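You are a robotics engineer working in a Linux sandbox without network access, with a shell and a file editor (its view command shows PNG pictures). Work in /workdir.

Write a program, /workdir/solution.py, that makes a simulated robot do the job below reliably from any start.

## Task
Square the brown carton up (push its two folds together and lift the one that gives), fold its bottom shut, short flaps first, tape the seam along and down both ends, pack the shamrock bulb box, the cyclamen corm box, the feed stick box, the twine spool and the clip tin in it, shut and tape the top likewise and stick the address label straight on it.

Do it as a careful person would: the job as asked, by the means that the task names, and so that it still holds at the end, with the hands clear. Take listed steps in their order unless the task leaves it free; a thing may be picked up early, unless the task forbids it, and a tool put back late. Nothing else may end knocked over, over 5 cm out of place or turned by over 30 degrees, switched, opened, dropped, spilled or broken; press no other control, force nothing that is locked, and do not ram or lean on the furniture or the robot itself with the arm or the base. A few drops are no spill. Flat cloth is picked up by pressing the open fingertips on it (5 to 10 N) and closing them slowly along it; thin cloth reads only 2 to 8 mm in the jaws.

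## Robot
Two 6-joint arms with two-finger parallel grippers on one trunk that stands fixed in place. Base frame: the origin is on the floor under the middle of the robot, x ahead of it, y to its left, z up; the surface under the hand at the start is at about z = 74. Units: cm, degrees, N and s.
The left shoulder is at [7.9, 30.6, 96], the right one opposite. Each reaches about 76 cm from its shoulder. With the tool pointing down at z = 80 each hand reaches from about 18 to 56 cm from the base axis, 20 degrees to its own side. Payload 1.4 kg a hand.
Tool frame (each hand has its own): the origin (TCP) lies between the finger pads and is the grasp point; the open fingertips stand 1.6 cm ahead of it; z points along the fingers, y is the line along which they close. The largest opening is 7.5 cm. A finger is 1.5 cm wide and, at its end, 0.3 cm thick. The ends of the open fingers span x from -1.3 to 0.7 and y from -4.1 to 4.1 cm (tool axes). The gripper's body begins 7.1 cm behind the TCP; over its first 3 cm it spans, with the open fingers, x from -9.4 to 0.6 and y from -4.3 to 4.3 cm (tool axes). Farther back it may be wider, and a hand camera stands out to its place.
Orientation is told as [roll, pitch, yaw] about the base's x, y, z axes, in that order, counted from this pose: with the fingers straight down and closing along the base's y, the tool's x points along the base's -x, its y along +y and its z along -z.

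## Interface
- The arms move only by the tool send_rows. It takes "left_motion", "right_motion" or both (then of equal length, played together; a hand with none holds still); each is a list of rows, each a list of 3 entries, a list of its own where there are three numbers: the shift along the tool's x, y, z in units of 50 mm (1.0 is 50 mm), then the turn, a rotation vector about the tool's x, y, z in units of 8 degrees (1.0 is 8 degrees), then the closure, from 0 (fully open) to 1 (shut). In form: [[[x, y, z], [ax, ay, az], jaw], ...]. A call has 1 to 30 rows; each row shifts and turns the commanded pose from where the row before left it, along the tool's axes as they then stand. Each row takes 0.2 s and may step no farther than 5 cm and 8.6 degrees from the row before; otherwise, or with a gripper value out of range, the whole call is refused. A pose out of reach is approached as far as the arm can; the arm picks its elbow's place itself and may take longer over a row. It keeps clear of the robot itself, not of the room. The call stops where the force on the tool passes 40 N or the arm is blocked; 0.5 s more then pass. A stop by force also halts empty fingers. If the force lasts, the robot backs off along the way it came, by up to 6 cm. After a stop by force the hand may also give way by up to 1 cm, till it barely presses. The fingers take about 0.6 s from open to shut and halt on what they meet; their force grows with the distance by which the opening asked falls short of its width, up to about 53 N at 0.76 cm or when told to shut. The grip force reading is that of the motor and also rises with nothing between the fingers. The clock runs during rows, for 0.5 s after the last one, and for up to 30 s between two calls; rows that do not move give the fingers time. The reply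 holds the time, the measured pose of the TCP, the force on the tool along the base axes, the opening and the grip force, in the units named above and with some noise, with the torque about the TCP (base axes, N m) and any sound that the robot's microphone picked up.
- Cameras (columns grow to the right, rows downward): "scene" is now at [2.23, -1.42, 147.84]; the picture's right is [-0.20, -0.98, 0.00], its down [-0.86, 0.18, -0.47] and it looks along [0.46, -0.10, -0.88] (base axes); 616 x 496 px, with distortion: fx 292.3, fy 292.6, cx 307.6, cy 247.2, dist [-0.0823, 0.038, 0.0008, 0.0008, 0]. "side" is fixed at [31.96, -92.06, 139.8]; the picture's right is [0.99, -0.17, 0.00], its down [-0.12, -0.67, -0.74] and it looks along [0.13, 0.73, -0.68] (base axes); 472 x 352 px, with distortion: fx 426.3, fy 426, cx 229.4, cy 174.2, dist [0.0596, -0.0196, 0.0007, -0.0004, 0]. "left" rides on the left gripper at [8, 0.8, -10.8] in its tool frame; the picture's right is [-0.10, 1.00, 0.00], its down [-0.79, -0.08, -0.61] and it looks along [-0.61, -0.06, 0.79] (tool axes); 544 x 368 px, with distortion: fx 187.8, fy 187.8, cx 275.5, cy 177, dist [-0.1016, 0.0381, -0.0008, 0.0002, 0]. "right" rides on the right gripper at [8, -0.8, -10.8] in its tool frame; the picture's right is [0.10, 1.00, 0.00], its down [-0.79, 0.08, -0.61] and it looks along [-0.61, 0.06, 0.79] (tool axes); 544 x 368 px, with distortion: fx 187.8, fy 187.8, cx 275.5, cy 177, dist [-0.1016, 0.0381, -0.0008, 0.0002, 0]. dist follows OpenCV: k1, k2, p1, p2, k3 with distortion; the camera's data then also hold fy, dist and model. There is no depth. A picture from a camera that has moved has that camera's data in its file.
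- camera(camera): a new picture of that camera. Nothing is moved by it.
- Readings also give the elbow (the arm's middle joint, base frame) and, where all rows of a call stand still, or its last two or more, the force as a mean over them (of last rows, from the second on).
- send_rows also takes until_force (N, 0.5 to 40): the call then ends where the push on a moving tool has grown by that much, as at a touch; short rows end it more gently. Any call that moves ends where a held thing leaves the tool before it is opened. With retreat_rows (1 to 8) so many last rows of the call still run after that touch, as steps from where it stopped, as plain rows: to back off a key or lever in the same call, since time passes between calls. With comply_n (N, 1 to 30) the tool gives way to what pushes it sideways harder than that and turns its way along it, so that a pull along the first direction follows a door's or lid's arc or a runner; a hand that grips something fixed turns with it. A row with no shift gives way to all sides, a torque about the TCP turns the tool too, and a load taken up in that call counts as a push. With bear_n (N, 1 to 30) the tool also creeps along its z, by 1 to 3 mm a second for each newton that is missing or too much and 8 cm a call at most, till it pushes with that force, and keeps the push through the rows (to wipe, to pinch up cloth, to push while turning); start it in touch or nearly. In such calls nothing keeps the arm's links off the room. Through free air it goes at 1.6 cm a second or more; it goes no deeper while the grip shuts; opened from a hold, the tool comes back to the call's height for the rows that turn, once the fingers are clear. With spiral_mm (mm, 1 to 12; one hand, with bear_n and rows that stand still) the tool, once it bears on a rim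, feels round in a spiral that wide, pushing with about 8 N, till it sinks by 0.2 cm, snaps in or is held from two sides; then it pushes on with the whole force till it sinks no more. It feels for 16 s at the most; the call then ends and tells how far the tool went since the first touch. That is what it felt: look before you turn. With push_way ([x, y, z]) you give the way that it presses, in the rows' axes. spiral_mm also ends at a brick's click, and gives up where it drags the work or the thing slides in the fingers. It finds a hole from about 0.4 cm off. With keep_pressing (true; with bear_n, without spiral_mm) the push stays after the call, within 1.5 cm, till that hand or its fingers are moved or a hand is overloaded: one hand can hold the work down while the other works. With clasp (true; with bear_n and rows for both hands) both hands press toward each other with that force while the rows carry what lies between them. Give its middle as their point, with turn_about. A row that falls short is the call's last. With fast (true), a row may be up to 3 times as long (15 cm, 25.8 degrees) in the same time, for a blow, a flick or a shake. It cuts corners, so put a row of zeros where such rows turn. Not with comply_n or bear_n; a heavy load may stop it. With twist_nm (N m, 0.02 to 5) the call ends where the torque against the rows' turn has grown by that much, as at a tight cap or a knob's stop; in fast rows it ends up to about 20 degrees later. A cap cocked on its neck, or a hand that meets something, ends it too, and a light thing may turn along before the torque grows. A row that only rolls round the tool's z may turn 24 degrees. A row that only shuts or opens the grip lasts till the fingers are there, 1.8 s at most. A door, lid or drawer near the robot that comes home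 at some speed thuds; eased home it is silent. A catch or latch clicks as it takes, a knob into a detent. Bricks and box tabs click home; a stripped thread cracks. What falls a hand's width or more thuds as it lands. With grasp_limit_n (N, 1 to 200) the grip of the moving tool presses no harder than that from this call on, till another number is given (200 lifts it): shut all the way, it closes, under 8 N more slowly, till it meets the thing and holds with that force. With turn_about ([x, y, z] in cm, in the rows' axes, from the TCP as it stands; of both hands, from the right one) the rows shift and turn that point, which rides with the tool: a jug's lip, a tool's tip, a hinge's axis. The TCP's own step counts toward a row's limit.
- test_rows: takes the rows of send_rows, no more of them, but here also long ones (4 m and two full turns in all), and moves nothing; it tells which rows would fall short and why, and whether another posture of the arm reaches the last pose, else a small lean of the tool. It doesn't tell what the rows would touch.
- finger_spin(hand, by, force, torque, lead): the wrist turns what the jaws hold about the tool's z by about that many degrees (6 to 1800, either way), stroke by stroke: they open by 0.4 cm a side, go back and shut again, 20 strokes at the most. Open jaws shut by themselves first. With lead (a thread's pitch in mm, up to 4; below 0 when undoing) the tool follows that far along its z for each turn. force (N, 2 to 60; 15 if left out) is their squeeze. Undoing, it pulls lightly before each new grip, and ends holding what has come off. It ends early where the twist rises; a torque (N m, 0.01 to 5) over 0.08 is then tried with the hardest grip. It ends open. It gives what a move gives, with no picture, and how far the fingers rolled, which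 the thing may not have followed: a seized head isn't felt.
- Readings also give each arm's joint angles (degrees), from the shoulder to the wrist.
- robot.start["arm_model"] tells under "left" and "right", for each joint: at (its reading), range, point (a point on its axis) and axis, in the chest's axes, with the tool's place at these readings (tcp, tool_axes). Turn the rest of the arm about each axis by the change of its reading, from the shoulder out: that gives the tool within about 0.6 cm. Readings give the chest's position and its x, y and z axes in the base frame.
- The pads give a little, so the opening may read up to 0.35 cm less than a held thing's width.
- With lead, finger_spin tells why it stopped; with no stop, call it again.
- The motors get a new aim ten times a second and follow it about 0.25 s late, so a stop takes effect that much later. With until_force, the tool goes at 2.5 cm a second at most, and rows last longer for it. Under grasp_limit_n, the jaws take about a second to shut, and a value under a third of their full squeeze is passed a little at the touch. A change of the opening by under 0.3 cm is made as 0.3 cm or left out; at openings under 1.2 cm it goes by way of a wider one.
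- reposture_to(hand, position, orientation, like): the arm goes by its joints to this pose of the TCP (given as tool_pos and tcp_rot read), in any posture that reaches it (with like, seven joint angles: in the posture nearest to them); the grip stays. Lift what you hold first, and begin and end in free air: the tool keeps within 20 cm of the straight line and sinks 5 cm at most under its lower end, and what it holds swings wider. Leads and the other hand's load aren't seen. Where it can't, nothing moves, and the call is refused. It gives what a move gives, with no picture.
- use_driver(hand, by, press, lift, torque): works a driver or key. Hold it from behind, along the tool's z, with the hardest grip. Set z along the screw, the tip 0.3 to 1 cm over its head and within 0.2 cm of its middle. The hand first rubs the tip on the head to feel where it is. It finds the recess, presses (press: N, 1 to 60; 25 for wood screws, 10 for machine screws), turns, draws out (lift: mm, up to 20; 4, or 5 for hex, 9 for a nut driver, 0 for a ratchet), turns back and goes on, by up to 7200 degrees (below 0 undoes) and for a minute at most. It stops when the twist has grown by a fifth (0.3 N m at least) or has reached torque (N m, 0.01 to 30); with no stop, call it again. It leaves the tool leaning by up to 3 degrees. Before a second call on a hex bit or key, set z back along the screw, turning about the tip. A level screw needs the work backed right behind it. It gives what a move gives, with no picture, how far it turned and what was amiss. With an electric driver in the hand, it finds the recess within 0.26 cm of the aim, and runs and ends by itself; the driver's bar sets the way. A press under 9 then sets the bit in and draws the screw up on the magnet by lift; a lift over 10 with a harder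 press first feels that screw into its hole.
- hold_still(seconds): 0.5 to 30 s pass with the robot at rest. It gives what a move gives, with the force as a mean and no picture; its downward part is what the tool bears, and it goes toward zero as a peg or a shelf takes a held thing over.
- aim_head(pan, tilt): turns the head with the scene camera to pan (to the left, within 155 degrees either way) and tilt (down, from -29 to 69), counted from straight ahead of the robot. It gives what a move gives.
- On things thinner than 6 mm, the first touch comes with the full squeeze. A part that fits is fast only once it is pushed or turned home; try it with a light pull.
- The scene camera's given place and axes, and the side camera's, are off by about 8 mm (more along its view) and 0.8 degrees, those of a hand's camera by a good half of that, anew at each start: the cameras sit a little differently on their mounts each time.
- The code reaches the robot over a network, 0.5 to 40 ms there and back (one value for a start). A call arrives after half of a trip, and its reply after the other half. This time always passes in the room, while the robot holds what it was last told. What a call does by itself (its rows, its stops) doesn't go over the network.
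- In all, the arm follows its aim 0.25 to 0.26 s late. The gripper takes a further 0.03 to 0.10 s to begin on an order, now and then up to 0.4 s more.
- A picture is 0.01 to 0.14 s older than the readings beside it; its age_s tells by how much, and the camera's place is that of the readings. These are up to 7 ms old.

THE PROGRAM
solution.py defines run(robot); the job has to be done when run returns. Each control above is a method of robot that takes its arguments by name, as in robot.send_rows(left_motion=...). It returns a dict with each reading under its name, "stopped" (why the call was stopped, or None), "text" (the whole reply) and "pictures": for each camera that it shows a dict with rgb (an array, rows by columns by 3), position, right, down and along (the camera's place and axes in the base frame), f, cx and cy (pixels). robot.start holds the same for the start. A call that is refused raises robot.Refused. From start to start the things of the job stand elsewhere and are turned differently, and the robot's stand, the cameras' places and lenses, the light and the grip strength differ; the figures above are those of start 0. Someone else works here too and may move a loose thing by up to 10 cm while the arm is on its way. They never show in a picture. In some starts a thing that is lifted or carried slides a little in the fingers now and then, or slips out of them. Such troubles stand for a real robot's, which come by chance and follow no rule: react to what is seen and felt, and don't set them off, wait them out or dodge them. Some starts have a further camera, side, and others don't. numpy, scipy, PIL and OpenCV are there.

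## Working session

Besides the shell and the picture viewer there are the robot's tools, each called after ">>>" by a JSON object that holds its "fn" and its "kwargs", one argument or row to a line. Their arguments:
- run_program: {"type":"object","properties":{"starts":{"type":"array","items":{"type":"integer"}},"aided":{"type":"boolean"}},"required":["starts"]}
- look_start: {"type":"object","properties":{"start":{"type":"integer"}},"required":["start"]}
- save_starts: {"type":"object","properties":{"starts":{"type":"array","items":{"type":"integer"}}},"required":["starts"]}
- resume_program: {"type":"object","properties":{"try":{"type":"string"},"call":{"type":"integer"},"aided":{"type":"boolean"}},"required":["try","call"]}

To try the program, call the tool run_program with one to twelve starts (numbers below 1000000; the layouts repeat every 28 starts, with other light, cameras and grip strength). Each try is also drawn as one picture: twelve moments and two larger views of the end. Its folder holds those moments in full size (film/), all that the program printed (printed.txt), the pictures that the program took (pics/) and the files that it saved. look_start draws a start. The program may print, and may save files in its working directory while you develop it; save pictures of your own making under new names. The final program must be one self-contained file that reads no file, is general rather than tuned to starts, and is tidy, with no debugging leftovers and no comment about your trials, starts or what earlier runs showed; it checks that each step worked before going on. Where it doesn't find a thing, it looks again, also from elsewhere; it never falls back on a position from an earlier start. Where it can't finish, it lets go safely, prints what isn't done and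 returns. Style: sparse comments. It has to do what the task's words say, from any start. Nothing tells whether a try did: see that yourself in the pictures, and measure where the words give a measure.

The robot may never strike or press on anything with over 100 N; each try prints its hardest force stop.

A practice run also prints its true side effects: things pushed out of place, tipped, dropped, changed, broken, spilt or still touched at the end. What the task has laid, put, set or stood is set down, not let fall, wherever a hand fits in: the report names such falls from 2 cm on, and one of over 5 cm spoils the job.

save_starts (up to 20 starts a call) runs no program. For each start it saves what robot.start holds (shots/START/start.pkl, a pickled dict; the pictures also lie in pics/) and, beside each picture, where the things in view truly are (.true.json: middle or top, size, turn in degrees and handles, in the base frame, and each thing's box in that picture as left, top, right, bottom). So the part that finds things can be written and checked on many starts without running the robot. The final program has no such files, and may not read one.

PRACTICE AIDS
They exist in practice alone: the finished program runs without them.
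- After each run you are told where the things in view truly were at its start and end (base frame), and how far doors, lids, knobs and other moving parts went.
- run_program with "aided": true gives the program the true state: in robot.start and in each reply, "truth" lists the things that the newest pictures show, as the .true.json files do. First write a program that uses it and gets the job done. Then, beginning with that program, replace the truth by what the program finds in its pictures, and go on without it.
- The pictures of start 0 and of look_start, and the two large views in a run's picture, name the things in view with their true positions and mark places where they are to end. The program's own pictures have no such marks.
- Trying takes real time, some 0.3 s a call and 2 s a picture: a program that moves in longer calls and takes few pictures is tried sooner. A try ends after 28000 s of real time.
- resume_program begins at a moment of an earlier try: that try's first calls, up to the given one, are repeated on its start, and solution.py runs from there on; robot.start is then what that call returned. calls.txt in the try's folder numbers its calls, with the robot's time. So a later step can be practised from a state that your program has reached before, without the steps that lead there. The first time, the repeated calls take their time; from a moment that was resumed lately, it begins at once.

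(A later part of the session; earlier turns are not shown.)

>>> {"fn": "run_program", "kwargs": {
  "starts": [1,4,5,10,12,14,15,16,18,19,21,23],
  "aided": true
}}

```text
start 1: the program ran to its end; ended at 1379 s after 524 calls; force stops 0; side effects: none; picture: runs/108_start1/film.png
truly, at the start (base frame, cm): shamrock bulb box middle [29.9, 14.8, 76.0], turned 151.0 degrees; brown carton inside top [42.0, -8.8, 82.8], turned -107.0 degrees; cyclamen corm box middle [41.7, 11.7, 76.0], turned -35.0 degrees; feed stick box middle [41.4, 38.5, 75.2], turned 9.0 degrees; twine spool middle [73.2, 20.1, 75.9], turned -72.0 degrees; clip tin middle [42.0, 26.0, 75.5], turned -90.0 degrees; address label middle [54.6, 17.4, 81.5], turned -67.0 degrees; brown carton front bottom flap middle [37.3, -7.3, 74.2], turned to 0.0 degrees (shut 90.0, open 0.0); brown carton left bottom flap middle [38.7, -4.1, 74.9], turned to 0.0 degrees (shut 90.0, open 0.0); brown carton back bottom flap middle [32.2, -23.5, 75.2], turned to 0.0 degrees (shut 90.0, open 0.0); brown carton left wall middle [47.3, -6.8, 74.9], turned to 2.0 degrees (shut 90.0, open 0.0); brown carton right bottom flap middle [31.5, -27.0, 74.5], turned to -0.0 degrees (shut 90.0, open 0.0); brown carton back wall middle [41.1, -26.3, 75.2], turned to 178.0 degrees (shut 90.0, open 0.0); brown carton right wall middle [40.1, -29.7, 74.5], turned to 2.0 degrees (shut 90.0, open 0.0); label feeder middle [57.0, 18.4, 77.7], turned -67.0 degrees; brown carton left top flap middle [55.9, -9.4, 74.9], turned to 0.0 degrees (shut 90.0, open 0.0)
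truly, at the end (base frame, cm): brown carton middle [48.0, -14.4, 79.2], turned -52.0 degrees; shamrock bulb box middle [42.1, -27.5, 77.1], turned 156.0 degrees; brown carton inside top [41.1, -19.8, 74.8], turned -52.0 degrees; cyclamen corm box middle [46.1, -22.1, 76.7], turned -53.0 degrees; feed stick box middle [40.2, -12.6, 75.9], turned 130.0 degrees; twine spool middle [38.6, -21.3, 76.2], turned -74.0 degrees; address label middle [37.7, -21.5, 84.5], turned -142.0 degrees; brown carton back wall middle [34.3, -25.1, 79.2], turned to 89.9 degrees (shut 90.0, open 0.0); brown carton back top flap middle [37.7, -22.4, 84.3], turned to 90.2 degrees (shut 90.0, open 0.0); brown carton right top flap middle [46.0, -25.9, 83.9], turned to 90.0 degrees (shut 90.0, open 0.0); brown carton right wall middle [48.6, -29.3, 79.2], turned to 90.1 degrees (shut 90.0, open 0.0); red tape gun middle [53.2, -47.3, 76.9], turned -4.0 degrees; brown carton back bottom flap middle [37.7, -22.4, 74.2], turned to 90.0 degrees (shut 90.0, open 0.0); spider plantlet middle [51.9, 73.3, 79.8], turned 90.0 degrees; brown carton right bottom flap middle [46.0, -25.9, 74.5], turned to 89.7 degrees (shut 90.0, open 0.0)
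truly, parts that move: brown carton front bottom flap turns from 90 (shut) to 0 (open) degrees: 0 at the start, 0 to 90.3 on the way, 90 at the end; brown carton left bottom flap turns from 90 (shut) to 0 (open) degrees: 0 at the start, 0 to 128.8 on the way, 89.7 at the end; brown carton back bottom flap turns from 90 (shut) to 0 (open) degrees: 0 at the start, 0 to 90.3 on the way, 90 at the end; brown carton left wall turns from 90 (shut) to 0 (open) degrees: 2 at the start, 2 to 111.1 on the way, 90.1 at the end; brown carton right bottom flap turns from 90 (shut) to 0 (open) degrees: -0 at the start, -0 to 127.8 on the way, 89.7 at the end; brown carton back wall turns from 90 (shut) to 0 (open) degrees: 178 at the start, 45 to 178 on the way, 89.9 at the end; brown carton right wall turns from 90 (shut) to 0 (open) degrees: 2 at the start, 2 to 135 on the way, 90.1 at the end; brown carton left top flap turns from 90 (shut) to 0 (open) degrees: 0 at the start, 0 to 126.5 on the way, 90 at the end

start 4: the program ran to its end; ended at 1316 s after 527 calls; force stops 0; side effects: none; picture: runs/108_start4/film.png
truly, at the start (base frame, cm): brown carton middle [49.5, -6.5, 74.2], turned -90.0 degrees; shamrock bulb box middle [50.2, 33.1, 76.0], turned 86.0 degrees; brown carton inside top [45.0, -6.5, 82.8], turned -90.0 degrees; cyclamen corm box middle [58.4, 27.0, 76.0], turned 121.0 degrees; feed stick box middle [41.2, 25.3, 75.2], turned 130.0 degrees; twine spool middle [69.4, 27.5, 75.9], turned 145.0 degrees; clip tin middle [39.6, 13.8, 75.5], turned -174.0 degrees; address label middle [59.0, 14.0, 81.5], turned -90.0 degrees; brown carton front bottom flap middle [40.1, -6.5, 74.2], turned to 0.0 degrees (shut 90.0, open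 0.0); brown carton left bottom flap middle [40.5, -3.0, 74.9], turned to 0.0 degrees (shut 90.0, open 0.0); brown carton back bottom flap middle [40.1, -23.5, 75.2], turned to 0.0 degrees (shut 90.0, open 0.0); brown carton left wall middle [49.5, -3.0, 74.9], turned to 2.0 degrees (shut 90.0, open 0.0); brown carton right bottom flap middle [40.5, -27.0, 74.5], turned to -0.0 degrees (shut 90.0, open 0.0); brown carton back wall middle [49.5, -23.5, 75.2], turned to 178.0 degrees (shut 90.0, open 0.0); spider plantlet middle [49.9, 73.3, 79.8], turned 90.0 degrees; brown carton right wall middle [49.5, -27.0, 74.5], turned to 2.0 degrees (shut 90.0, open 0.0)
truly, at the end (base frame, cm): shamrock bulb box middle [47.3, -22.1, 76.7], turned -51.0 degrees; brown carton inside top [42.1, -18.6, 74.8], turned -53.0 degrees; cyclamen corm box middle [40.2, -12.3, 76.7], turned -58.0 degrees; feed stick box middle [42.7, -25.8, 75.9], turned 128.0 degrees; twine spool middle [39.4, -19.5, 77.4], turned 161.0 degrees; clip tin middle [34.5, -16.3, 76.2], turned -123.0 degrees; address label middle [38.3, -20.6, 84.5], turned -143.0 degrees; brown carton back wall middle [35.2, -23.9, 79.2], turned to 90.0 degrees (shut 90.0, open 0.0); brown carton back top flap middle [38.6, -21.3, 84.3], turned to 90.2 degrees (shut 90.0, open 0.0); red tape gun middle [50.8, -49.4, 76.9], turned 9.0 degrees; brown carton right top flap middle [46.9, -24.9, 83.9], turned to 90.0 degrees (shut 90.0, open 0.0); brown carton right wall middle [49.5, -28.4, 79.2], turned to 90.0 degrees (shut 90.0, open 0.0); spider plantlet middle [49.9, 73.3, 79.8], turned 90.0 degrees; brown carton back bottom flap middle [38.6, -21.3, 74.2], turned to 90.0 degrees (shut 90.0, open 0.0); brown carton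 right bottom flap middle [46.9, -24.9, 74.5], turned to 89.7 degrees (shut 90.0, open 0.0)
truly, parts that move: brown carton front bottom flap turns from 90 (shut) to 0 (open) degrees: 0 at the start, -0.4 to 90.3 on the way, 90 at the end; brown carton left bottom flap turns from 90 (shut) to 0 (open) degrees: 0 at the start, 0 to 129.9 on the way, 89.7 at the end; brown carton back bottom flap turns from 90 (shut) to 0 (open) degrees: 0 at the start, 0 to 90.3 on the way, 90 at the end; brown carton left wall turns from 90 (shut) to 0 (open) degrees: 2 at the start, 2 to 108 on the way, 90 at the end; brown carton right bottom flap turns from 90 (shut) to 0 (open) degrees: -0 at the start, -0 to 128.1 on the way, 89.7 at the end; brown carton back wall turns from 90 (shut) to 0 (open) degrees: 178 at the start, 45 to 178 on the way, 90 at the end; brown carton right wall turns from 90 (shut) to 0 (open) degrees: 2 at the start, 2 to 135 on the way, 90 at the end; brown carton left top flap turns from 90 (shut) to 0 (open) degrees: 0 at the start, 0 to 126.2 on the way, 90 at the end

start 5: the program ran to its end; ended at 588 s after 264 calls; force stops 0; side effects: none; picture: runs/108_start5/film.png
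truly, at the start (base frame, cm): shamrock bulb box middle [36.1, 16.7, 76.0], turned 100.0 degrees; brown carton inside top [45.0, -6.5, 82.8], turned -90.0 degrees; cyclamen corm box middle [42.3, 31.1, 76.0], turned -64.0 degrees; feed stick box middle [33.5, 32.5, 75.2], turned -106.0 degrees; twine spool middle [54.3, 35.0, 75.9], turned -68.0 degrees; clip tin middle [48.1, 18.3, 75.5], turned -79.0 degrees; address label middle [59.0, 14.0, 81.5], turned -90.0 degrees; brown carton left bottom flap middle [40.5, -3.0, 74.9], turned to 0.0 degrees (shut 90.0, open 0.0); brown carton front bottom flap middle [40.1, -6.5, 74.2], turned to 0.0 degrees (shut 90.0, open 0.0); brown carton back bottom flap middle [40.1, -23.5, 75.2], turned to 0.0 degrees (shut 90.0, open 0.0); brown carton left wall middle [49.5, -3.0, 74.9], turned to 2.0 degrees (shut 90.0, open 0.0); label feeder middle [61.6, 14.0, 77.7], turned -90.0 degrees; brown carton right bottom flap middle [40.5, -27.0, 74.5], turned to -0.0 degrees (shut 90.0, open 0.0); brown carton back wall middle [49.5, -23.5, 75.2], turned to 178.0 degrees (shut 90.0, open 0.0); brown carton right wall middle [49.5, -27.0, 74.5], turned to 2.0 degrees (shut 90.0, open 0.0); brown carton left top flap middle [58.5, -3.0, 74.9], turned to 0.0 degrees (shut 90.0, open 0.0)
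truly, at the end (base frame, cm): brown carton middle [38.7, -22.0, 87.6], turned -47.0 degrees; shamrock bulb box middle [45.1, 41.8, 76.0], turned -180.0 degrees; brown carton inside top [44.9, -16.0, 92.1], turned -47.0 degrees; cyclamen corm box middle [42.3, 31.1, 76.0], turned -64.0 degrees; feed stick box middle [33.5, 32.5, 75.2], turned -106.0 degrees; twine spool middle [54.3, 35.0, 75.9], turned -68.0 degrees; clip tin middle [32.4, 12.0, 75.5], turned -179.0 degrees; address label middle [59.0, 14.0, 81.5], turned -90.0 degrees; brown carton front bottom flap middle [40.3, -20.5, 96.4], turned to 30.8 degrees (shut 90.0, open 0.0); red tape gun middle [50.7, -61.0, 76.9], turned -99.0 degrees; brown carton right bottom flap middle [50.5, -21.8, 92.5], turned to 88.2 degrees (shut 90.0, open 0.0); brown carton front top flap middle [38.7, -21.9, 78.3], turned to 1.0 degrees (shut 90.0, open 0.0); brown carton right wall middle [53.4, -25.0, 87.6], turned to 89.0 degrees (shut 90.0, open 0.0); spider plantlet middle [49.9, 73.3, 79.8], turned 90.0 degrees; brown carton left bottom flap middle [39.6, -10.5, 92.6], turned to 86.8 degrees (shut 90.0, open 0.0)
truly, parts that move: brown carton left bottom flap turns from 90 (shut) to 0 (open) degrees: 0 at the start, 0 to 132.3 on the way, 86.8 at the end; brown carton front bottom flap turns from 90 (shut) to 0 (open) degrees: 0 at the start, -0.9 to 40.9 on the way, 30.8 at the end; brown carton back bottom flap turns from 90 (shut) to 0 (open) degrees: 0 at the start, 0 to 90.3 on the way, 52.2 at the end; brown carton left wall turns from 90 (shut) to 0 (open) degrees: 2 at the start, 2 to 110.6 on the way, 89 at the end; brown carton right bottom flap turns from 90 (shut) to 0 (open) degrees: -0 at the start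, -0 to 128.8 on the way, 88.2 at the end; brown carton back wall turns from 90 (shut) to 0 (open) degrees: 178 at the start, 45 to 178 on the way, 91 at the end; brown carton right wall turns from 90 (shut) to 0 (open) degrees: 2 at the start, 2 to 135 on the way, 89 at the end; brown carton left top flap turns from 90 (shut) to 0 (open) degrees: 0 at the start, 0 to 0 on the way, 0 at the end

start 10: the program ran to its end; ended at 1373 s after 529 calls; force stops 0; side effects: none; picture: runs/108_start10/film.png
truly, at the start (base frame, cm): shamrock bulb box middle [28.7, -3.9, 76.0], turned -74.0 degrees; brown carton inside top [41.5, -21.9, 82.8], turned -115.0 degrees; cyclamen corm box middle [45.5, -0.8, 76.0], turned -97.0 degrees; feed stick box middle [45.0, 13.6, 75.2], turned -137.0 degrees; twine spool middle [31.5, 12.3, 75.9], turned 20.0 degrees; clip tin middle [36.5, -0.5, 75.5], turned -180.0 degrees; address label middle [54.1, -1.2, 81.5], turned -84.0 degrees; brown carton left bottom flap middle [38.8, -16.8, 74.9], turned to 0.0 degrees (shut 90.0, open 0.0); brown carton front bottom flap middle [37.0, -19.8, 74.2], turned to 0.0 degrees (shut 90.0, open 0.0); label feeder middle [56.6, -0.9, 77.7], turned -84.0 degrees; brown carton back bottom flap middle [29.9, -35.3, 75.2], turned to 0.0 degrees (shut 90.0, open 0.0); brown carton left wall middle [47.0, -20.6, 74.9], turned to 2.0 degrees (shut 90.0, open 0.0); brown carton right bottom flap middle [28.8, -38.6, 74.5], turned to -0.0 degrees (shut 90.0, open 0.0); brown carton back wall middle [38.5, -39.2, 75.2], turned to 178.0 degrees (shut 90.0, open 0.0); brown carton right wall middle [37.0, -42.4, 74.5], turned to 2.0 degrees (shut 90.0, open 0.0); brown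 carton left top flap middle [55.2, -24.3, 74.9], turned to 0.0 degrees (shut 90.0, open 0.0)
truly, at the end (base frame, cm): brown carton middle [48.7, -19.8, 79.2], turned -51.0 degrees; shamrock bulb box middle [39.9, -18.5, 76.7], turned -53.0 degrees; brown carton inside top [42.0, -25.3, 74.8], turned -51.0 degrees; cyclamen corm box middle [42.8, -33.1, 76.7], turned 131.0 degrees; feed stick box middle [47.7, -28.1, 75.9], turned 136.0 degrees; twine spool middle [34.9, -22.6, 77.1], turned 120.0 degrees; clip tin middle [40.3, -25.9, 77.0], turned 33.0 degrees; address label middle [38.2, -26.4, 84.5], turned -139.0 degrees; spider plantlet middle [44.9, 58.3, 79.8], turned 90.0 degrees; brown carton back top flap middle [38.6, -28.0, 84.3], turned to 90.2 degrees (shut 90.0, open 0.0); brown carton back wall middle [35.2, -30.7, 79.2], turned to 89.9 degrees (shut 90.0, open 0.0); brown carton right top flap middle [47.0, -31.4, 83.9], turned to 90.0 degrees (shut 90.0, open 0.0); spider plantlet middle [51.9, 58.3, 79.8], turned 90.0 degrees; red tape gun middle [43.2, -67.1, 76.9], turned 6.0 degrees; blue vial middle [46.5, 69.0, 78.1], turned 90.0 degrees; brown carton right wall middle [49.7, -34.7, 79.2], turned to 90.1 degrees (shut 90.0, open 0.0)
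truly, parts that move: brown carton left bottom flap turns from 90 (shut) to 0 (open) degrees: 0 at the start, 0 to 129.5 on the way, 89.7 at the end; brown carton front bottom flap turns from 90 (shut) to 0 (open) degrees: 0 at the start, 0 to 90.3 on the way, 90 at the end; brown carton back bottom flap turns from 90 (shut) to 0 (open) degrees: 0 at the start, -0.3 to 90.3 on the way, 90 at the end; brown carton left wall turns from 90 (shut) to 0 (open) degrees: 2 at the start, 2 to 135 on the way, 90.1 at the end; brown carton right bottom flap turns from 90 (shut) to 0 (open) degrees: -0 at the start, -0 to 130 on the way, 89.7 at the end; brown carton back wall turns from 90 (shut) to 0 (open) degrees: 178 at the start, 45 to 178 on the way, 89.9 at the end; brown carton right wall turns from 90 (shut) to 0 (open) degrees: 2 at the start, 2 to 135 on the way, 90.1 at the end; brown carton left top flap turns from 90 (shut) to 0 (open) degrees: 0 at the start, 0 to 122.3 on the way, 90 at the end

start 12: the program ran to its end; ended at 1525 s after 620 calls; force stops 0; side effects: none; picture: runs/108_start12/film.png
truly, at the start (base frame, cm): brown carton middle [48.8, -24.5, 74.2], turned -89.0 degrees; shamrock bulb box middle [43.8, -1.5, 76.0], turned -69.0 degrees; brown carton inside top [44.3, -24.6, 82.8], turned -89.0 degrees; cyclamen corm box middle [52.9, -3.2, 76.0], turned -85.0 degrees; feed stick box middle [44.7, 16.2, 75.2], turned -8.0 degrees; twine spool middle [55.8, 20.2, 75.9], turned 106.0 degrees; clip tin middle [43.0, 7.8, 75.5], turned -4.0 degrees; address label middle [62.0, 4.5, 81.5], turned -87.0 degrees; brown carton left bottom flap middle [39.7, -21.1, 74.9], turned to 0.0 degrees (shut 90.0, open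 0.0); brown carton front bottom flap middle [39.4, -24.6, 74.2], turned to 0.0 degrees (shut 90.0, open 0.0); brown carton left wall middle [48.7, -21.0, 74.9], turned to 2.0 degrees (shut 90.0, open 0.0); brown carton back bottom flap middle [39.6, -41.6, 75.2], turned to 0.0 degrees (shut 90.0, open 0.0); brown carton left top flap middle [57.7, -20.9, 74.9], turned to 0.0 degrees (shut 90.0, open 0.0); brown carton front top flap middle [58.2, -24.4, 74.2], turned to 0.0 degrees (shut 90.0, open 0.0); brown carton back wall middle [49.0, -41.5, 75.2], turned to 178.0 degrees (shut 90.0, open 0.0); brown carton right bottom flap middle [40.0, -45.1, 74.5], turned to -0.0 degrees (shut 90.0, open 0.0)
truly, at the end (base frame, cm): shamrock bulb box middle [50.4, -20.9, 76.7], turned -39.0 degrees; brown carton inside top [44.1, -18.3, 74.8], turned -43.0 degrees; cyclamen corm box middle [42.8, -11.1, 76.7], turned -39.0 degrees; feed stick box middle [46.3, -25.0, 75.9], turned 137.0 degrees; twine spool middle [37.5, -16.4, 76.6], turned -117.0 degrees; clip tin middle [42.0, -19.7, 77.1], turned -140.0 degrees; address label middle [40.5, -20.4, 84.5], turned -132.0 degrees; brown carton back wall middle [38.2, -24.7, 79.2], turned to 90.1 degrees (shut 90.0, open 0.0); spider plantlet middle [54.9, 58.3, 79.8], turned 90.0 degrees; brown carton back top flap middle [41.2, -21.5, 84.3], turned to 90.2 degrees (shut 90.0, open 0.0); brown carton right top flap middle [49.9, -23.6, 83.9], turned to 90.0 degrees (shut 90.0, open 0.0); spider plantlet middle [61.9, 58.3, 79.8], turned 90.0 degrees; brown carton back bottom flap middle [41.2, -21.5, 74.2], turned to 90.0 degrees (shut 90.0, open 0.0)
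truly, parts that move: brown carton left bottom flap turns from 90 (shut) to 0 (open) degrees: 0 at the start, 0 to 127.9 on the way, 89.7 at the end; brown carton front bottom flap turns from 90 (shut) to 0 (open) degrees: 0 at the start, -1.1 to 90.3 on the way, 90 at the end; brown carton left wall turns from 90 (shut) to 0 (open) degrees: 2 at the start, 2 to 112.1 on the way, 89.9 at the end; brown carton back bottom flap turns from 90 (shut) to 0 (open) degrees: 0 at the start, -0.3 to 90.3 on the way, 90 at the end; brown carton left top flap turns from 90 (shut) to 0 (open) degrees: 0 at the start, 0 to 124.2 on the way, 90 at the end; brown carton front top flap turns from 90 (shut) to 0 (open) degrees: 0 at the start, -2 to 90.3 on the way, 90.2 at the end; brown carton back wall turns from 90 (shut) to 0 (open) degrees: 178 at the start, 45 to 178 on the way, 90.1 at the end; brown carton right bottom flap turns from 90 (shut) to 0 (open) degrees: -0 at the start, -0 to 131.8 on the way, 89.7 at the end

start 14: the program ran to its end; ended at 1546 s after 618 calls; force stops 0; side effects: none; picture: runs/108_start14/film.png
truly, at the start (base frame, cm): shamrock bulb box middle [45.3, 34.2, 76.0], turned -69.0 degrees; brown carton inside top [45.0, -6.5, 82.8], turned -90.0 degrees; cyclamen corm box middle [38.9, 14.9, 76.0], turned 86.0 degrees; feed stick box middle [48.8, 15.8, 75.2], turned -148.0 degrees; twine spool middle [67.1, 26.5, 75.9], turned -1.0 degrees; clip tin middle [36.1, 30.4, 75.5], turned 97.0 degrees; address label middle [59.0, 14.0, 81.5], turned -90.0 degrees; brown carton left bottom flap middle [40.5, -3.0, 74.9], turned to 0.0 degrees (shut 90.0, open 0.0); brown carton front bottom flap middle [40.1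, -6.5, 74.2], turned to 0.0 degrees (shut 90.0, open 0.0); brown carton back bottom flap middle [40.1, -23.5, 75.2], turned to 0.0 degrees (shut 90.0, open 0.0); brown carton left wall middle [49.5, -3.0, 74.9], turned to 2.0 degrees (shut 90.0, open 0.0); brown carton right bottom flap middle [40.5, -27.0, 74.5], turned to -0.0 degrees (shut 90.0, open 0.0); label feeder middle [61.6, 14.0, 77.7], turned -90.0 degrees; brown carton back wall middle [49.5, -23.5, 75.2], turned to 178.0 degrees (shut 90.0, open 0.0); brown carton left top flap middle [58.5, -3.0, 74.9], turned to 0.0 degrees (shut 90.0, open 0.0); brown carton right wall middle [49.5, -27.0, 74.5], turned to 2.0 degrees (shut 90.0, open 0.0)
truly, at the end (base frame, cm): brown carton middle [49.2, -12.8, 79.2], turned -52.0 degrees; shamrock bulb box middle [42.4, -26.2, 76.7], turned -33.0 degrees; brown carton inside top [42.4, -18.2, 74.8], turned -52.0 degrees; cyclamen corm box middle [47.9, -22.0, 76.7], turned -49.0 degrees; feed stick box middle [39.8, -11.6, 75.9], turned -57.0 degrees; twine spool middle [39.5, -19.3, 76.2], turned 61.0 degrees; clip tin middle [33.4, -16.2, 76.2], turned 88.0 degrees; address label middle [38.6, -20.0, 84.5], turned -141.0 degrees; brown carton back wall middle [35.6, -23.6, 79.2], turned to 90.2 degrees (shut 90.0, open 0.0); brown carton back top flap middle [39.0, -20.9, 84.3], turned to 90.2 degrees (shut 90.0, open 0.0); red tape gun middle [51.0, -49.7, 76.9], turned 9.0 degrees; brown carton right top flap middle [47.3, -24.4, 83.9], turned to 90.0 degrees (shut 90.0, open 0.0); brown carton right wall middle [50.0, -27.8, 79.2], turned to 89.8 degrees (shut 90.0, open 0.0); spider plantlet middle [49.9, 73.3, 79.8], turned 90.0 degrees; brown carton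 back bottom flap middle [39.0, -20.9, 74.2], turned to 90.0 degrees (shut 90.0, open 0.0)
truly, parts that move: brown carton left bottom flap turns from 90 (shut) to 0 (open) degrees: 0 at the start, 0 to 129.4 on the way, 89.7 at the end; brown carton front bottom flap turns from 90 (shut) to 0 (open) degrees: 0 at the start, -0.2 to 90.3 on the way, 90 at the end; brown carton back bottom flap turns from 90 (shut) to 0 (open) degrees: 0 at the start, 0 to 90.3 on the way, 90 at the end; brown carton left wall turns from 90 (shut) to 0 (open) degrees: 2 at the start, 2 to 110.5 on the way, 89.8 at the end; brown carton right bottom flap turns from 90 (shut) to 0 (open) degrees: -0 at the start, -0 to 130.4 on the way, 89.7 at the end; brown carton back wall turns from 90 (shut) to 0 (open) degrees: 178 at the start, 45 to 178 on the way, 90.2 at the end; brown carton left top flap turns from 90 (shut) to 0 (open) degrees: 0 at the start, 0 to 126.4 on the way, 90 at the end; brown carton right wall turns from 90 (shut) to 0 (open) degrees: 2 at the start, 2 to 135 on the way, 89.8 at the end

start 15: the program ran to its end; ended at 1347 s after 534 calls; force stops 0; side effects: none; picture: runs/108_start15/film.png
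truly, at the start (base frame, cm): brown carton middle [52.3, -14.2, 74.2], turned -112.0 degrees; shamrock bulb box middle [37.4, 8.5, 76.0], turned 97.0 degrees; brown carton inside top [48.2, -12.6, 82.8], turned -112.0 degrees; cyclamen corm box middle [58.7, 29.8, 76.0], turned -146.0 degrees; feed stick box middle [40.0, 29.7, 75.2], turned -144.0 degrees; twine spool middle [67.3, 21.8, 75.9], turned 0.0 degrees; clip tin middle [46.2, 15.7, 75.5], turned 58.0 degrees; address label middle [58.3, 9.4, 81.5], turned -90.0 degrees; brown carton front bottom flap middle [43.6, -10.7, 74.2], turned to 0.0 degrees (shut 90.0, open 0.0); brown carton left bottom flap middle [45.3, -7.6, 74.9], turned to 0.0 degrees (shut 90.0, open 0.0); brown carton back bottom flap middle [37.2, -26.5, 75.2], turned to 0.0 degrees (shut 90.0, open 0.0); brown carton right bottom flap middle [36.3, -29.9, 74.5], turned to -0.0 degrees (shut 90.0, open 0.0); brown carton left wall middle [53.6, -11.0, 74.9], turned to 2.0 degrees (shut 90.0, open 0.0); brown carton back wall middle [45.9, -30.0, 75.2], turned to 178.0 degrees (shut 90.0, open 0.0); spider plantlet middle [49.8, 68.3, 79.8], turned 90.0 degrees; spider plantlet middle [56.8, 68.3, 79.8], turned 90.0 degrees
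truly, at the end (base frame, cm): brown carton middle [49.5, -13.5, 79.2], turned -52.0 degrees; shamrock bulb box middle [43.7, -27.0, 77.1], turned -37.0 degrees; brown carton inside top [42.7, -18.9, 74.8], turned -52.0 degrees; cyclamen corm box middle [41.8, -12.0, 76.7], turned -47.0 degrees; feed stick box middle [50.2, -20.7, 75.9], turned 130.0 degrees; twine spool middle [36.7, -16.4, 76.6], turned 8.0 degrees; clip tin middle [40.1, -21.2, 75.8], turned 84.0 degrees; address label middle [39.1, -20.7, 84.5], turned -142.0 degrees; brown carton back wall middle [35.9, -24.3, 79.2], turned to 90.2 degrees (shut 90.0, open 0.0); brown carton back top flap middle [39.3, -21.6, 84.3], turned to 90.2 degrees (shut 90.0, open 0.0); red tape gun middle [51.9, -54.8, 76.9], turned 20.0 degrees; brown carton right top flap middle [47.6, -25.1, 83.9], turned to 90.0 degrees (shut 90.0, open 0.0); brown carton right wall middle [50.3, -28.5, 79.2], turned to 89.8 degrees (shut 90.0, open 0.0); brown carton back bottom flap middle [39.3, -21.6, 74.2], turned to 90.0 degrees (shut 90.0, open 0.0); spider plantlet middle [56.8, 68.3, 79.8], turned 90.0 degrees
truly, parts that move: brown carton front bottom flap turns from 90 (shut) to 0 (open) degrees: 0 at the start, -0.2 to 90.3 on the way, 90 at the end; brown carton left bottom flap turns from 90 (shut) to 0 (open) degrees: 0 at the start, 0 to 131.9 on the way, 89.7 at the end; brown carton back bottom flap turns from 90 (shut) to 0 (open) degrees: 0 at the start, -0.1 to 90.3 on the way, 90 at the end; brown carton right bottom flap turns from 90 (shut) to 0 (open) degrees: -0 at the start, -0 to 132.2 on the way, 89.7 at the end; brown carton left wall turns from 90 (shut) to 0 (open) degrees: 2 at the start, 2 to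 135 on the way, 89.8 at the end; brown carton back wall turns from 90 (shut) to 0 (open) degrees: 178 at the start, 45 to 178 on the way, 90.2 at the end; brown carton left top flap turns from 90 (shut) to 0 (open) degrees: 0 at the start, 0 to 126.1 on the way, 90 at the end; brown carton back top flap turns from 90 (shut) to 0 (open) degrees: 0 at the start, -1 to 90.3 on the way, 90.2 at the end

start 16: the program ran to its end; ended at 1340 s after 527 calls; force stops 0; side effects: none; picture: runs/108_start16/film.png
truly, at the start (base frame, cm): shamrock bulb box middle [43.5, 22.0, 76.0], turned -70.0 degrees; brown carton inside top [40.0, -16.5, 82.8], turned -90.0 degrees; cyclamen corm box middle [34.1, 4.7, 76.0], turned 95.0 degrees; feed stick box middle [36.4, 13.0, 75.2], turned 169.0 degrees; twine spool middle [28.9, 22.0, 75.9], turned -28.0 degrees; clip tin middle [62.3, 23.8, 75.5], turned -35.0 degrees; address label middle [54.0, 4.0, 81.5], turned -90.0 degrees; brown carton left bottom flap middle [35.5, -13.0, 74.9], turned to 0.0 degrees (shut 90.0, open 0.0); brown carton front bottom flap middle [35.1, -16.5, 74.2], turned to 0.0 degrees (shut 90.0, open 0.0); brown carton left wall middle [44.5, -13.0, 74.9], turned to 2.0 degrees (shut 90.0, open 0.0); brown carton back bottom flap middle [35.1, -33.5, 75.2], turned to 0.0 degrees (shut 90.0, open 0.0); brown carton left top flap middle [53.5, -13.0, 74.9], turned to 0.0 degrees (shut 90.0, open 0.0); brown carton front top flap middle [53.9, -16.5, 74.2], turned to 0.0 degrees (shut 90.0, open 0.0); brown carton back wall middle [44.5, -33.5, 75.2], turned to 178.0 degrees (shut 90.0, open 0.0); label feeder middle [56.6, 4.0, 77.7], turned -90.0 degrees; brown carton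 back top flap middle [53.9, -33.5, 75.2], turned to 0.0 degrees (shut 90.0, open 0.0)
truly, at the end (base frame, cm): brown carton inside top [42.4, -20.7, 74.8], turned -56.0 degrees; cyclamen corm box middle [41.7, -13.5, 76.7], turned 120.0 degrees; feed stick box middle [42.6, -27.7, 75.9], turned -54.0 degrees; twine spool middle [35.3, -17.2, 77.1], turned -66.0 degrees; clip tin middle [38.8, -20.9, 77.0], turned -4.0 degrees; address label middle [38.3, -21.9, 84.5], turned -145.0 degrees; red tape gun middle [44.8, -59.7, 76.9], turned 9.0 degrees; brown carton back wall middle [35.2, -25.5, 79.2], turned to 89.9 degrees (shut 90.0, open 0.0); brown carton back top flap middle [38.8, -23.1, 84.3], turned to 90.2 degrees (shut 90.0, open 0.0); spider plantlet middle [51.9, 63.3, 79.8], turned 90.0 degrees; brown carton right top flap middle [46.8, -27.1, 83.9], turned to 90.0 degrees (shut 90.0, open 0.0); brown carton right wall middle [49.2, -30.7, 79.2], turned to 90.1 degrees (shut 90.0, open 0.0); cuttings block middle [55.5, 63.5, 76.1], turned -90.0 degrees; brown carton back bottom flap middle [38.8, -23.1, 74.2], turned to 90.0 degrees (shut 90.0, open 0.0); purple cutting middle [59.0, 63.8, 79.8], turned 90.0 degrees; brown carton front top flap middle [46.0, -18.2, 84.3], turned to 90.2 degrees (shut 90.0, open 0.0)
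truly, parts that move: brown carton left bottom flap turns from 90 (shut) to 0 (open) degrees: 0 at the start, 0 to 132.8 on the way, 89.7 at the end; brown carton front bottom flap turns from 90 (shut) to 0 (open) degrees: 0 at the start, -0.3 to 90.3 on the way, 90 at the end; brown carton left wall turns from 90 (shut) to 0 (open) degrees: 2 at the start, 2 to 135 on the way, 90.1 at the end; brown carton back bottom flap turns from 90 (shut) to 0 (open) degrees: 0 at the start, 0 to 90.3 on the way, 90 at the end; brown carton left top flap turns from 90 (shut) to 0 (open) degrees: 0 at the start, 0 to 122.4 on the way, 90 at the end; brown carton front top flap turns from 90 (shut) to 0 (open) degrees: 0 at the start, 0 to 90.3 on the way, 90.2 at the end; brown carton back wall turns from 90 (shut) to 0 (open) degrees: 178 at the start, 45 to 178 on the way, 89.9 at the end; brown carton back top flap turns from 90 (shut) to 0 (open) degrees: 0 at the start, -0.8 to 90.3 on the way, 90.2 at the end

start 18: the program ran to its end; ended at 1652 s after 664 calls; force stops 0; side effects: none; picture: runs/108_start18/film.png
truly, at the start (base frame, cm): shamrock bulb box middle [43.4, 1.2, 76.0], turned 180.0 degrees; brown carton inside top [49.9, -18.8, 82.8], turned -76.0 degrees; cyclamen corm box middle [47.9, 12.9, 76.0], turned -21.0 degrees; feed stick box middle [53.2, 30.1, 75.2], turned 91.0 degrees; twine spool middle [42.2, 30.3, 75.9], turned -59.0 degrees; clip tin middle [66.7, 26.4, 75.5], turned -101.0 degrees; address label middle [62.4, 5.9, 81.5], turned -81.0 degrees; brown carton left bottom flap middle [44.6, -16.5, 74.9], turned to 0.0 degrees (shut 90.0, open 0.0); brown carton front bottom flap middle [45.1, -20.0,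 74.2], turned to 0.0 degrees (shut 90.0, open 0.0); brown carton left wall middle [53.3, -14.3, 74.9], turned to 2.0 degrees (shut 90.0, open 0.0); brown carton back bottom flap middle [49.2, -36.5, 75.2], turned to 0.0 degrees (shut 90.0, open 0.0); brown carton left top flap middle [62.1, -12.1, 74.9], turned to 0.0 degrees (shut 90.0, open 0.0); brown carton front top flap middle [63.3, -15.4, 74.2], turned to 0.0 degrees (shut 90.0, open 0.0); brown carton right bottom flap middle [50.5, -39.8, 74.5], turned to -0.0 degrees (shut 90.0, open 0.0); spider plantlet middle [54.8, 68.3, 79.8], turned 90.0 degrees; brown carton back wall middle [58.3, -34.2, 75.2], turned to 178.0 degrees (shut 90.0, open 0.0)
truly, at the end (base frame, cm): shamrock bulb box middle [42.9, -25.5, 76.7], turned 131.0 degrees; brown carton inside top [43.1, -18.2, 74.8], turned -55.0 degrees; cyclamen corm box middle [42.9, -10.3, 76.7], turned 129.0 degrees; feed stick box middle [49.3, -20.9, 75.9], turned -50.0 degrees; twine spool middle [40.2, -19.5, 76.2], turned 43.0 degrees; clip tin middle [37.3, -14.9, 76.2], turned -96.0 degrees; address label middle [39.4, -20.1, 84.5], turned -144.0 degrees; brown carton back wall middle [36.1, -23.2, 79.2], turned to 90.2 degrees (shut 90.0, open 0.0); brown carton back top flap middle [39.6, -20.7, 84.3], turned to 90.2 degrees (shut 90.0, open 0.0); brown carton right top flap middle [47.7, -24.6, 83.9], turned to 90.0 degrees (shut 90.0, open 0.0); brown carton right wall middle [50.2, -28.1, 79.2], turned to 89.8 degrees (shut 90.0, open 0.0); spider plantlet middle [54.8, 68.3, 79.8], turned 90.0 degrees; brown carton back bottom flap middle [39.6, -20.7, 74.2], turned to 90.0 degrees (shut 90.0, open 0.0); red tape gun middle [58.6,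 -57.0, 76.9], turned 24.0 degrees
truly, parts that move: brown carton left bottom flap turns from 90 (shut) to 0 (open) degrees: 0 at the start, 0 to 130.1 on the way, 89.7 at the end; brown carton front bottom flap turns from 90 (shut) to 0 (open) degrees: 0 at the start, -0.8 to 90.3 on the way, 90 at the end; brown carton left wall turns from 90 (shut) to 0 (open) degrees: 2 at the start, 2 to 112.1 on the way, 89.8 at the end; brown carton back bottom flap turns from 90 (shut) to 0 (open) degrees: 0 at the start, 0 to 90.3 on the way, 90 at the end; brown carton left top flap turns from 90 (shut) to 0 (open) degrees: 0 at the start, 0 to 126.1 on the way, 90 at the end; brown carton front top flap turns from 90 (shut) to 0 (open) degrees: 0 at the start, -3.4 to 90.3 on the way, 90.2 at the end; brown carton right bottom flap turns from 90 (shut) to 0 (open) degrees: -0 at the start, -0 to 129.7 on the way, 89.7 at the end; brown carton back wall turns from 90 (shut) to 0 (open) degrees: 178 at the start, 45 to 178 on the way, 90.2 at the end

start 19: the program ran to its end; ended at 779 s after 328 calls; force stops 0; side effects: none; picture: runs/108_start19/film.png
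truly, at the start (base frame, cm): shamrock bulb box middle [43.8, 25.5, 76.0], turned 74.0 degrees; brown carton inside top [45.4, -13.6, 82.8], turned -109.0 degrees; cyclamen corm box middle [49.1, 16.0, 76.0], turned 179.0 degrees; feed stick box middle [52.7, 29.8, 75.2], turned 97.0 degrees; twine spool middle [44.0, 6.3, 75.9], turned 12.0 degrees; clip tin middle [62.7, 19.9, 75.5], turned -96.0 degrees; address label middle [64.0, 7.5, 81.5], turned -94.0 degrees; brown carton left bottom flap middle [42.2, -8.8, 74.9], turned to 0.0 degrees (shut 90.0, open 0.0); brown carton front bottom flap middle [40.8, -12.0, 74.2], turned to 0.0 degrees (shut 90.0, open 0.0); brown carton back bottom flap middle [35.3, -28.1, 75.2], turned to 0.0 degrees (shut 90.0, open 0.0); brown carton left wall middle [50.8, -11.7, 74.9], turned to 2.0 degrees (shut 90.0, open 0.0); brown carton right bottom flap middle [34.6, -31.5, 74.5], turned to -0.0 degrees (shut 90.0, open 0.0); brown carton back wall middle [44.2, -31.1, 75.2], turned to 178.0 degrees (shut 90.0, open 0.0); brown carton right wall middle [43.1, -34.4, 74.5], turned to 2.0 degrees (shut 90.0, open 0.0); brown carton left top flap middle [59.3, -14.5, 74.9], turned to 0.0 degrees (shut 90.0, open 0.0); brown carton front top flap middle [58.5, -18.0, 74.2], turned to 0.0 degrees (shut 90.0, open 0.0)
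truly, at the end (base frame, cm): brown carton middle [49.3, -15.2, 79.2], turned -80.0 degrees; shamrock bulb box middle [43.8, 25.5, 76.0], turned 74.0 degrees; brown carton inside top [40.8, -16.7, 74.8], turned -80.0 degrees; cyclamen corm box middle [39.2, -23.4, 76.7], turned -75.0 degrees; feed stick box middle [52.7, 29.8, 75.2], turned 97.0 degrees; twine spool middle [37.8, -17.3, 76.3], turned -134.0 degrees; clip tin middle [62.7, 19.9, 75.5], turned -96.0 degrees; address label middle [64.0, 7.5, 81.5], turned -94.0 degrees; label feeder middle [66.6, 7.3, 77.7], turned -94.0 degrees; brown carton left top flap middle [38.6, -4.9, 88.2], turned to 0.0 degrees (shut 90.0, open 0.0); brown carton left wall middle [38.6, -4.9, 79.2], turned to 89.0 degrees (shut 90.0, open 0.0); brown carton right top flap middle [42.9, -28.9, 88.2], turned to -0.0 degrees (shut 90.0, open 0.0); brown carton left bottom flap middle [39.5, -9.1, 74.6], turned to 89.8 degrees (shut 90.0, open 0.0); brown carton back top flap middle [32.2, -18.5, 88.6], turned to -0.3 degrees (shut 90.0, open 0.0); brown carton right wall middle [42.9, -28.9, 79.2], turned to 89.0 degrees (shut 90.0, open 0.0); red tape gun middle [51.3, -60.8, 76.9], turned -100.0 degrees
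truly, parts that move: brown carton left bottom flap turns from 90 (shut) to 0 (open) degrees: 0 at the start, 0 to 128.5 on the way, 89.8 at the end; brown carton front bottom flap turns from 90 (shut) to 0 (open) degrees: 0 at the start, -0.6 to 90.3 on the way, 90.1 at the end; brown carton back bottom flap turns from 90 (shut) to 0 (open) degrees: 0 at the start, 0 to 90.3 on the way, 90.1 at the end; brown carton left wall turns from 90 (shut) to 0 (open) degrees: 2 at the start, 2 to 93.5 on the way, 89 at the end; brown carton right bottom flap turns from 90 (shut) to 0 (open) degrees: -0 at the start, -0 to 128.1 on the way, 89.8 at the end; brown carton back wall turns from 90 (shut) to 0 (open) degrees: 178 at the start, 45 to 178 on the way, 91 at the end; brown carton right wall turns from 90 (shut) to 0 (open) degrees: 2 at the start, 2 to 135 on the way, 89 at the end; brown carton left top flap turns from 90 (shut) to 0 (open) degrees: 0 at the start, 0 to 0 on the way, 0 at the end

start 21: the program ran to its end; ended at 1391 s after 554 calls; force stops 0; side effects: none; picture: runs/108_start21/film.png
truly, at the start (base frame, cm): shamrock bulb box middle [49.9, 7.9, 76.0], turned -165.0 degrees; brown carton inside top [50.2, -15.2, 82.8], turned -111.0 degrees; cyclamen corm box middle [50.5, 27.1, 76.0], turned 91.0 degrees; feed stick box middle [36.7, 5.6, 75.2], turned -57.0 degrees; twine spool middle [45.7, 17.3, 75.9], turned 85.0 degrees; clip tin middle [64.6, 23.7, 75.5], turned -169.0 degrees; address label middle [61.2, 5.9, 81.5], turned -97.0 degrees; brown carton front bottom flap middle [45.6, -13.5, 74.2], turned to 0.0 degrees (shut 90.0, open 0.0); brown carton back bottom flap middle [39.5, -29.4, 75.2],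 turned to 0.0 degrees (shut 90.0, open 0.0); brown carton left bottom flap middle [47.2, -10.4, 74.9], turned to 0.0 degrees (shut 90.0, open 0.0); brown carton right bottom flap middle [38.7, -32.8, 74.5], turned to -0.0 degrees (shut 90.0, open 0.0); brown carton back wall middle [48.3, -32.7, 75.2], turned to 178.0 degrees (shut 90.0, open 0.0); brown carton left wall middle [55.6, -13.5, 74.9], turned to 2.0 degrees (shut 90.0, open 0.0); spider plantlet middle [49.8, 63.3, 79.8], turned 90.0 degrees; spider plantlet middle [56.8, 63.3, 79.8], turned 90.0 degrees; brown carton left top flap middle [64.0, -16.7, 74.9], turned to 0.0 degrees (shut 90.0, open 0.0)
truly, at the end (base frame, cm): shamrock bulb box middle [43.5, -26.5, 76.7], turned -48.0 degrees; brown carton inside top [42.7, -18.5, 74.8], turned -53.0 degrees; cyclamen corm box middle [40.9, -11.9, 76.7], turned -59.0 degrees; feed stick box middle [49.2, -20.9, 75.9], turned -49.0 degrees; twine spool middle [35.7, -15.1, 77.1], turned 116.0 degrees; clip tin middle [40.5, -20.2, 75.8], turned 177.0 degrees; address label middle [38.7, -20.2, 84.5], turned -141.0 degrees; spider plantlet middle [49.8, 63.3, 79.8], turned 90.0 degrees; brown carton back wall middle [35.8, -23.8, 79.2], turned to 90.2 degrees (shut 90.0, open 0.0); brown carton back top flap middle [39.2, -21.2, 84.3], turned to 90.2 degrees (shut 90.0, open 0.0); brown carton right top flap middle [47.4, -24.8, 83.9], turned to 90.0 degrees (shut 90.0, open 0.0); brown carton right wall middle [50.0, -28.2, 79.2], turned to 89.8 degrees (shut 90.0, open 0.0); spider plantlet middle [56.8, 63.3, 79.8], turned 90.0 degrees; brown carton back bottom flap middle [39.2, -21.2, 74.2], turned to 90.0 degrees (shut 90.0, open 0.0); blue vial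 middle [51.5, 74.0, 78.1], turned 90.0 degrees
truly, parts that move: brown carton front bottom flap turns from 90 (shut) to 0 (open) degrees: 0 at the start, -0.2 to 90.3 on the way, 90 at the end; brown carton back bottom flap turns from 90 (shut) to 0 (open) degrees: 0 at the start, 0 to 90.3 on the way, 90 at the end; brown carton left bottom flap turns from 90 (shut) to 0 (open) degrees: 0 at the start, 0 to 129.1 on the way, 89.7 at the end; brown carton right bottom flap turns from 90 (shut) to 0 (open) degrees: -0 at the start, -0 to 128.6 on the way, 89.7 at the end; brown carton back wall turns from 90 (shut) to 0 (open) degrees: 178 at the start, 45 to 178 on the way, 90.2 at the end; brown carton left wall turns from 90 (shut) to 0 (open) degrees: 2 at the start, 2 to 135 on the way, 89.8 at the end; brown carton left top flap turns from 90 (shut) to 0 (open) degrees: 0 at the start, 0 to 122.8 on the way, 90 at the end; brown carton back top flap turns from 90 (shut) to 0 (open) degrees: 0 at the start, -1.2 to 90.3 on the way, 90.2 at the end

start 23: the program ran to its end; ended at 1203 s after 507 calls; force stops 0; side effects: none; picture: runs/108_start23/film.png
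truly, at the start (base frame, cm): brown carton middle [39.5, -8.0, 74.2], turned -71.0 degrees; shamrock bulb box middle [34.4, 37.1, 76.0], turned 129.0 degrees; brown carton inside top [35.3, -9.5, 82.8], turned -71.0 degrees; cyclamen corm box middle [31.7, 14.5, 76.0], turned 91.0 degrees; feed stick box middle [39.5, 18.7, 75.2], turned 87.0 degrees; twine spool middle [44.5, 32.8, 75.9], turned -45.0 degrees; clip tin middle [56.2, 25.7, 75.5], turned -61.0 degrees; address label middle [56.1, 13.2, 81.5], turned -105.0 degrees; brown carton left bottom flap middle [29.8, -7.6, 74.9], turned to 0.0 degrees (shut 90.0, open 0.0); brown carton front bottom flap middle [30.6, -11.1, 74.2], turned to 0.0 degrees (shut 90.0, open 0.0); brown carton left wall middle [38.3, -4.7, 74.9], turned to 2.0 degrees (shut 90.0, open 0.0); brown carton left top flap middle [46.8, -1.8, 74.9], turned to 0.0 degrees (shut 90.0, open 0.0); brown carton back bottom flap middle [36.1, -27.1, 75.2], turned to 0.0 degrees (shut 90.0, open 0.0); brown carton front top flap middle [48.4, -5.0, 74.2], turned to 0.0 degrees (shut 90.0, open 0.0); brown carton back wall middle [45.0, -24.1, 75.2], turned to 178.0 degrees (shut 90.0, open 0.0); brown carton back top flap middle [53.9, -21.0, 75.2], turned to 0.0 degrees (shut 90.0, open 0.0)
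truly, at the end (base frame, cm): brown carton middle [44.2, -16.5, 79.4], turned -42.0 degrees; cyclamen corm box middle [40.0, -29.8, 76.8], turned -33.0 degrees; feed stick box middle [43.7, -24.1, 76.0], turned -40.0 degrees; twine spool middle [36.0, -24.3, 76.2], turned 92.0 degrees; clip tin middle [31.5, -20.9, 76.3], turned 17.0 degrees; address label middle [56.1, 13.2, 81.5], turned -105.0 degrees; brown carton back top flap middle [33.7, -27.4, 88.0], turned to 31.3 degrees (shut 90.0, open 0.0); brown carton back wall middle [32.3, -29.0, 79.2], turned to 88.4 degrees (shut 90.0, open 0.0); brown carton right top flap middle [44.2, -28.0, 84.6], turned to 82.6 degrees (shut 90.0, open 0.0); red tape gun middle [50.2, -61.4, 76.9], turned -99.0 degrees; brown carton left top flap middle [32.3, -17.6, 84.2], turned to 88.1 degrees (shut 90.0, open 0.0); brown carton back bottom flap middle [35.2, -25.8, 74.2], turned to 89.4 degrees (shut 90.0, open 0.0); brown carton right bottom flap middle [44.2, -27.9, 74.6], turned to 89.7 degrees (shut 90.0, open 0.0); brown carton front top flap middle [44.2, -16.5, 88.8], turned to -0.9 degrees (shut 90.0, open 0.0); brown carton left wall middle [29.2, -14.6, 79.3], turned to 91.6 degrees (shut 90.0, open 0.0)
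truly, parts that move: brown carton left bottom flap turns from 90 (shut) to 0 (open) degrees: 0 at the start, 0 to 128.4 on the way, 89.7 at the end; brown carton front bottom flap turns from 90 (shut) to 0 (open) degrees: 0 at the start, -0.9 to 90.3 on the way, 89.7 at the end; brown carton left wall turns from 90 (shut) to 0 (open) degrees: 2 at the start, 2 to 135 on the way, 91.6 at the end; brown carton left top flap turns from 90 (shut) to 0 (open) degrees: 0 at the start, 0 to 126.2 on the way, 88.1 at the end; brown carton back bottom flap turns from 90 (shut) to 0 (open) degrees: 0 at the start, 0 to 90.3 on the way, 89.4 at the end; brown carton front top flap turns from 90 (shut) to 0 (open) degrees: 0 at the start, -1.1 to 2.9 on the way, -0.9 at the end; brown carton back wall turns from 90 (shut) to 0 (open) degrees: 178 at the start, 45 to 178 on the way, 88.4 at the end; brown carton back top flap turns from 90 (shut) to 0 (open) degrees: 0 at the start, -1.9 to 39.9 on the way, 31.3 at the end
```

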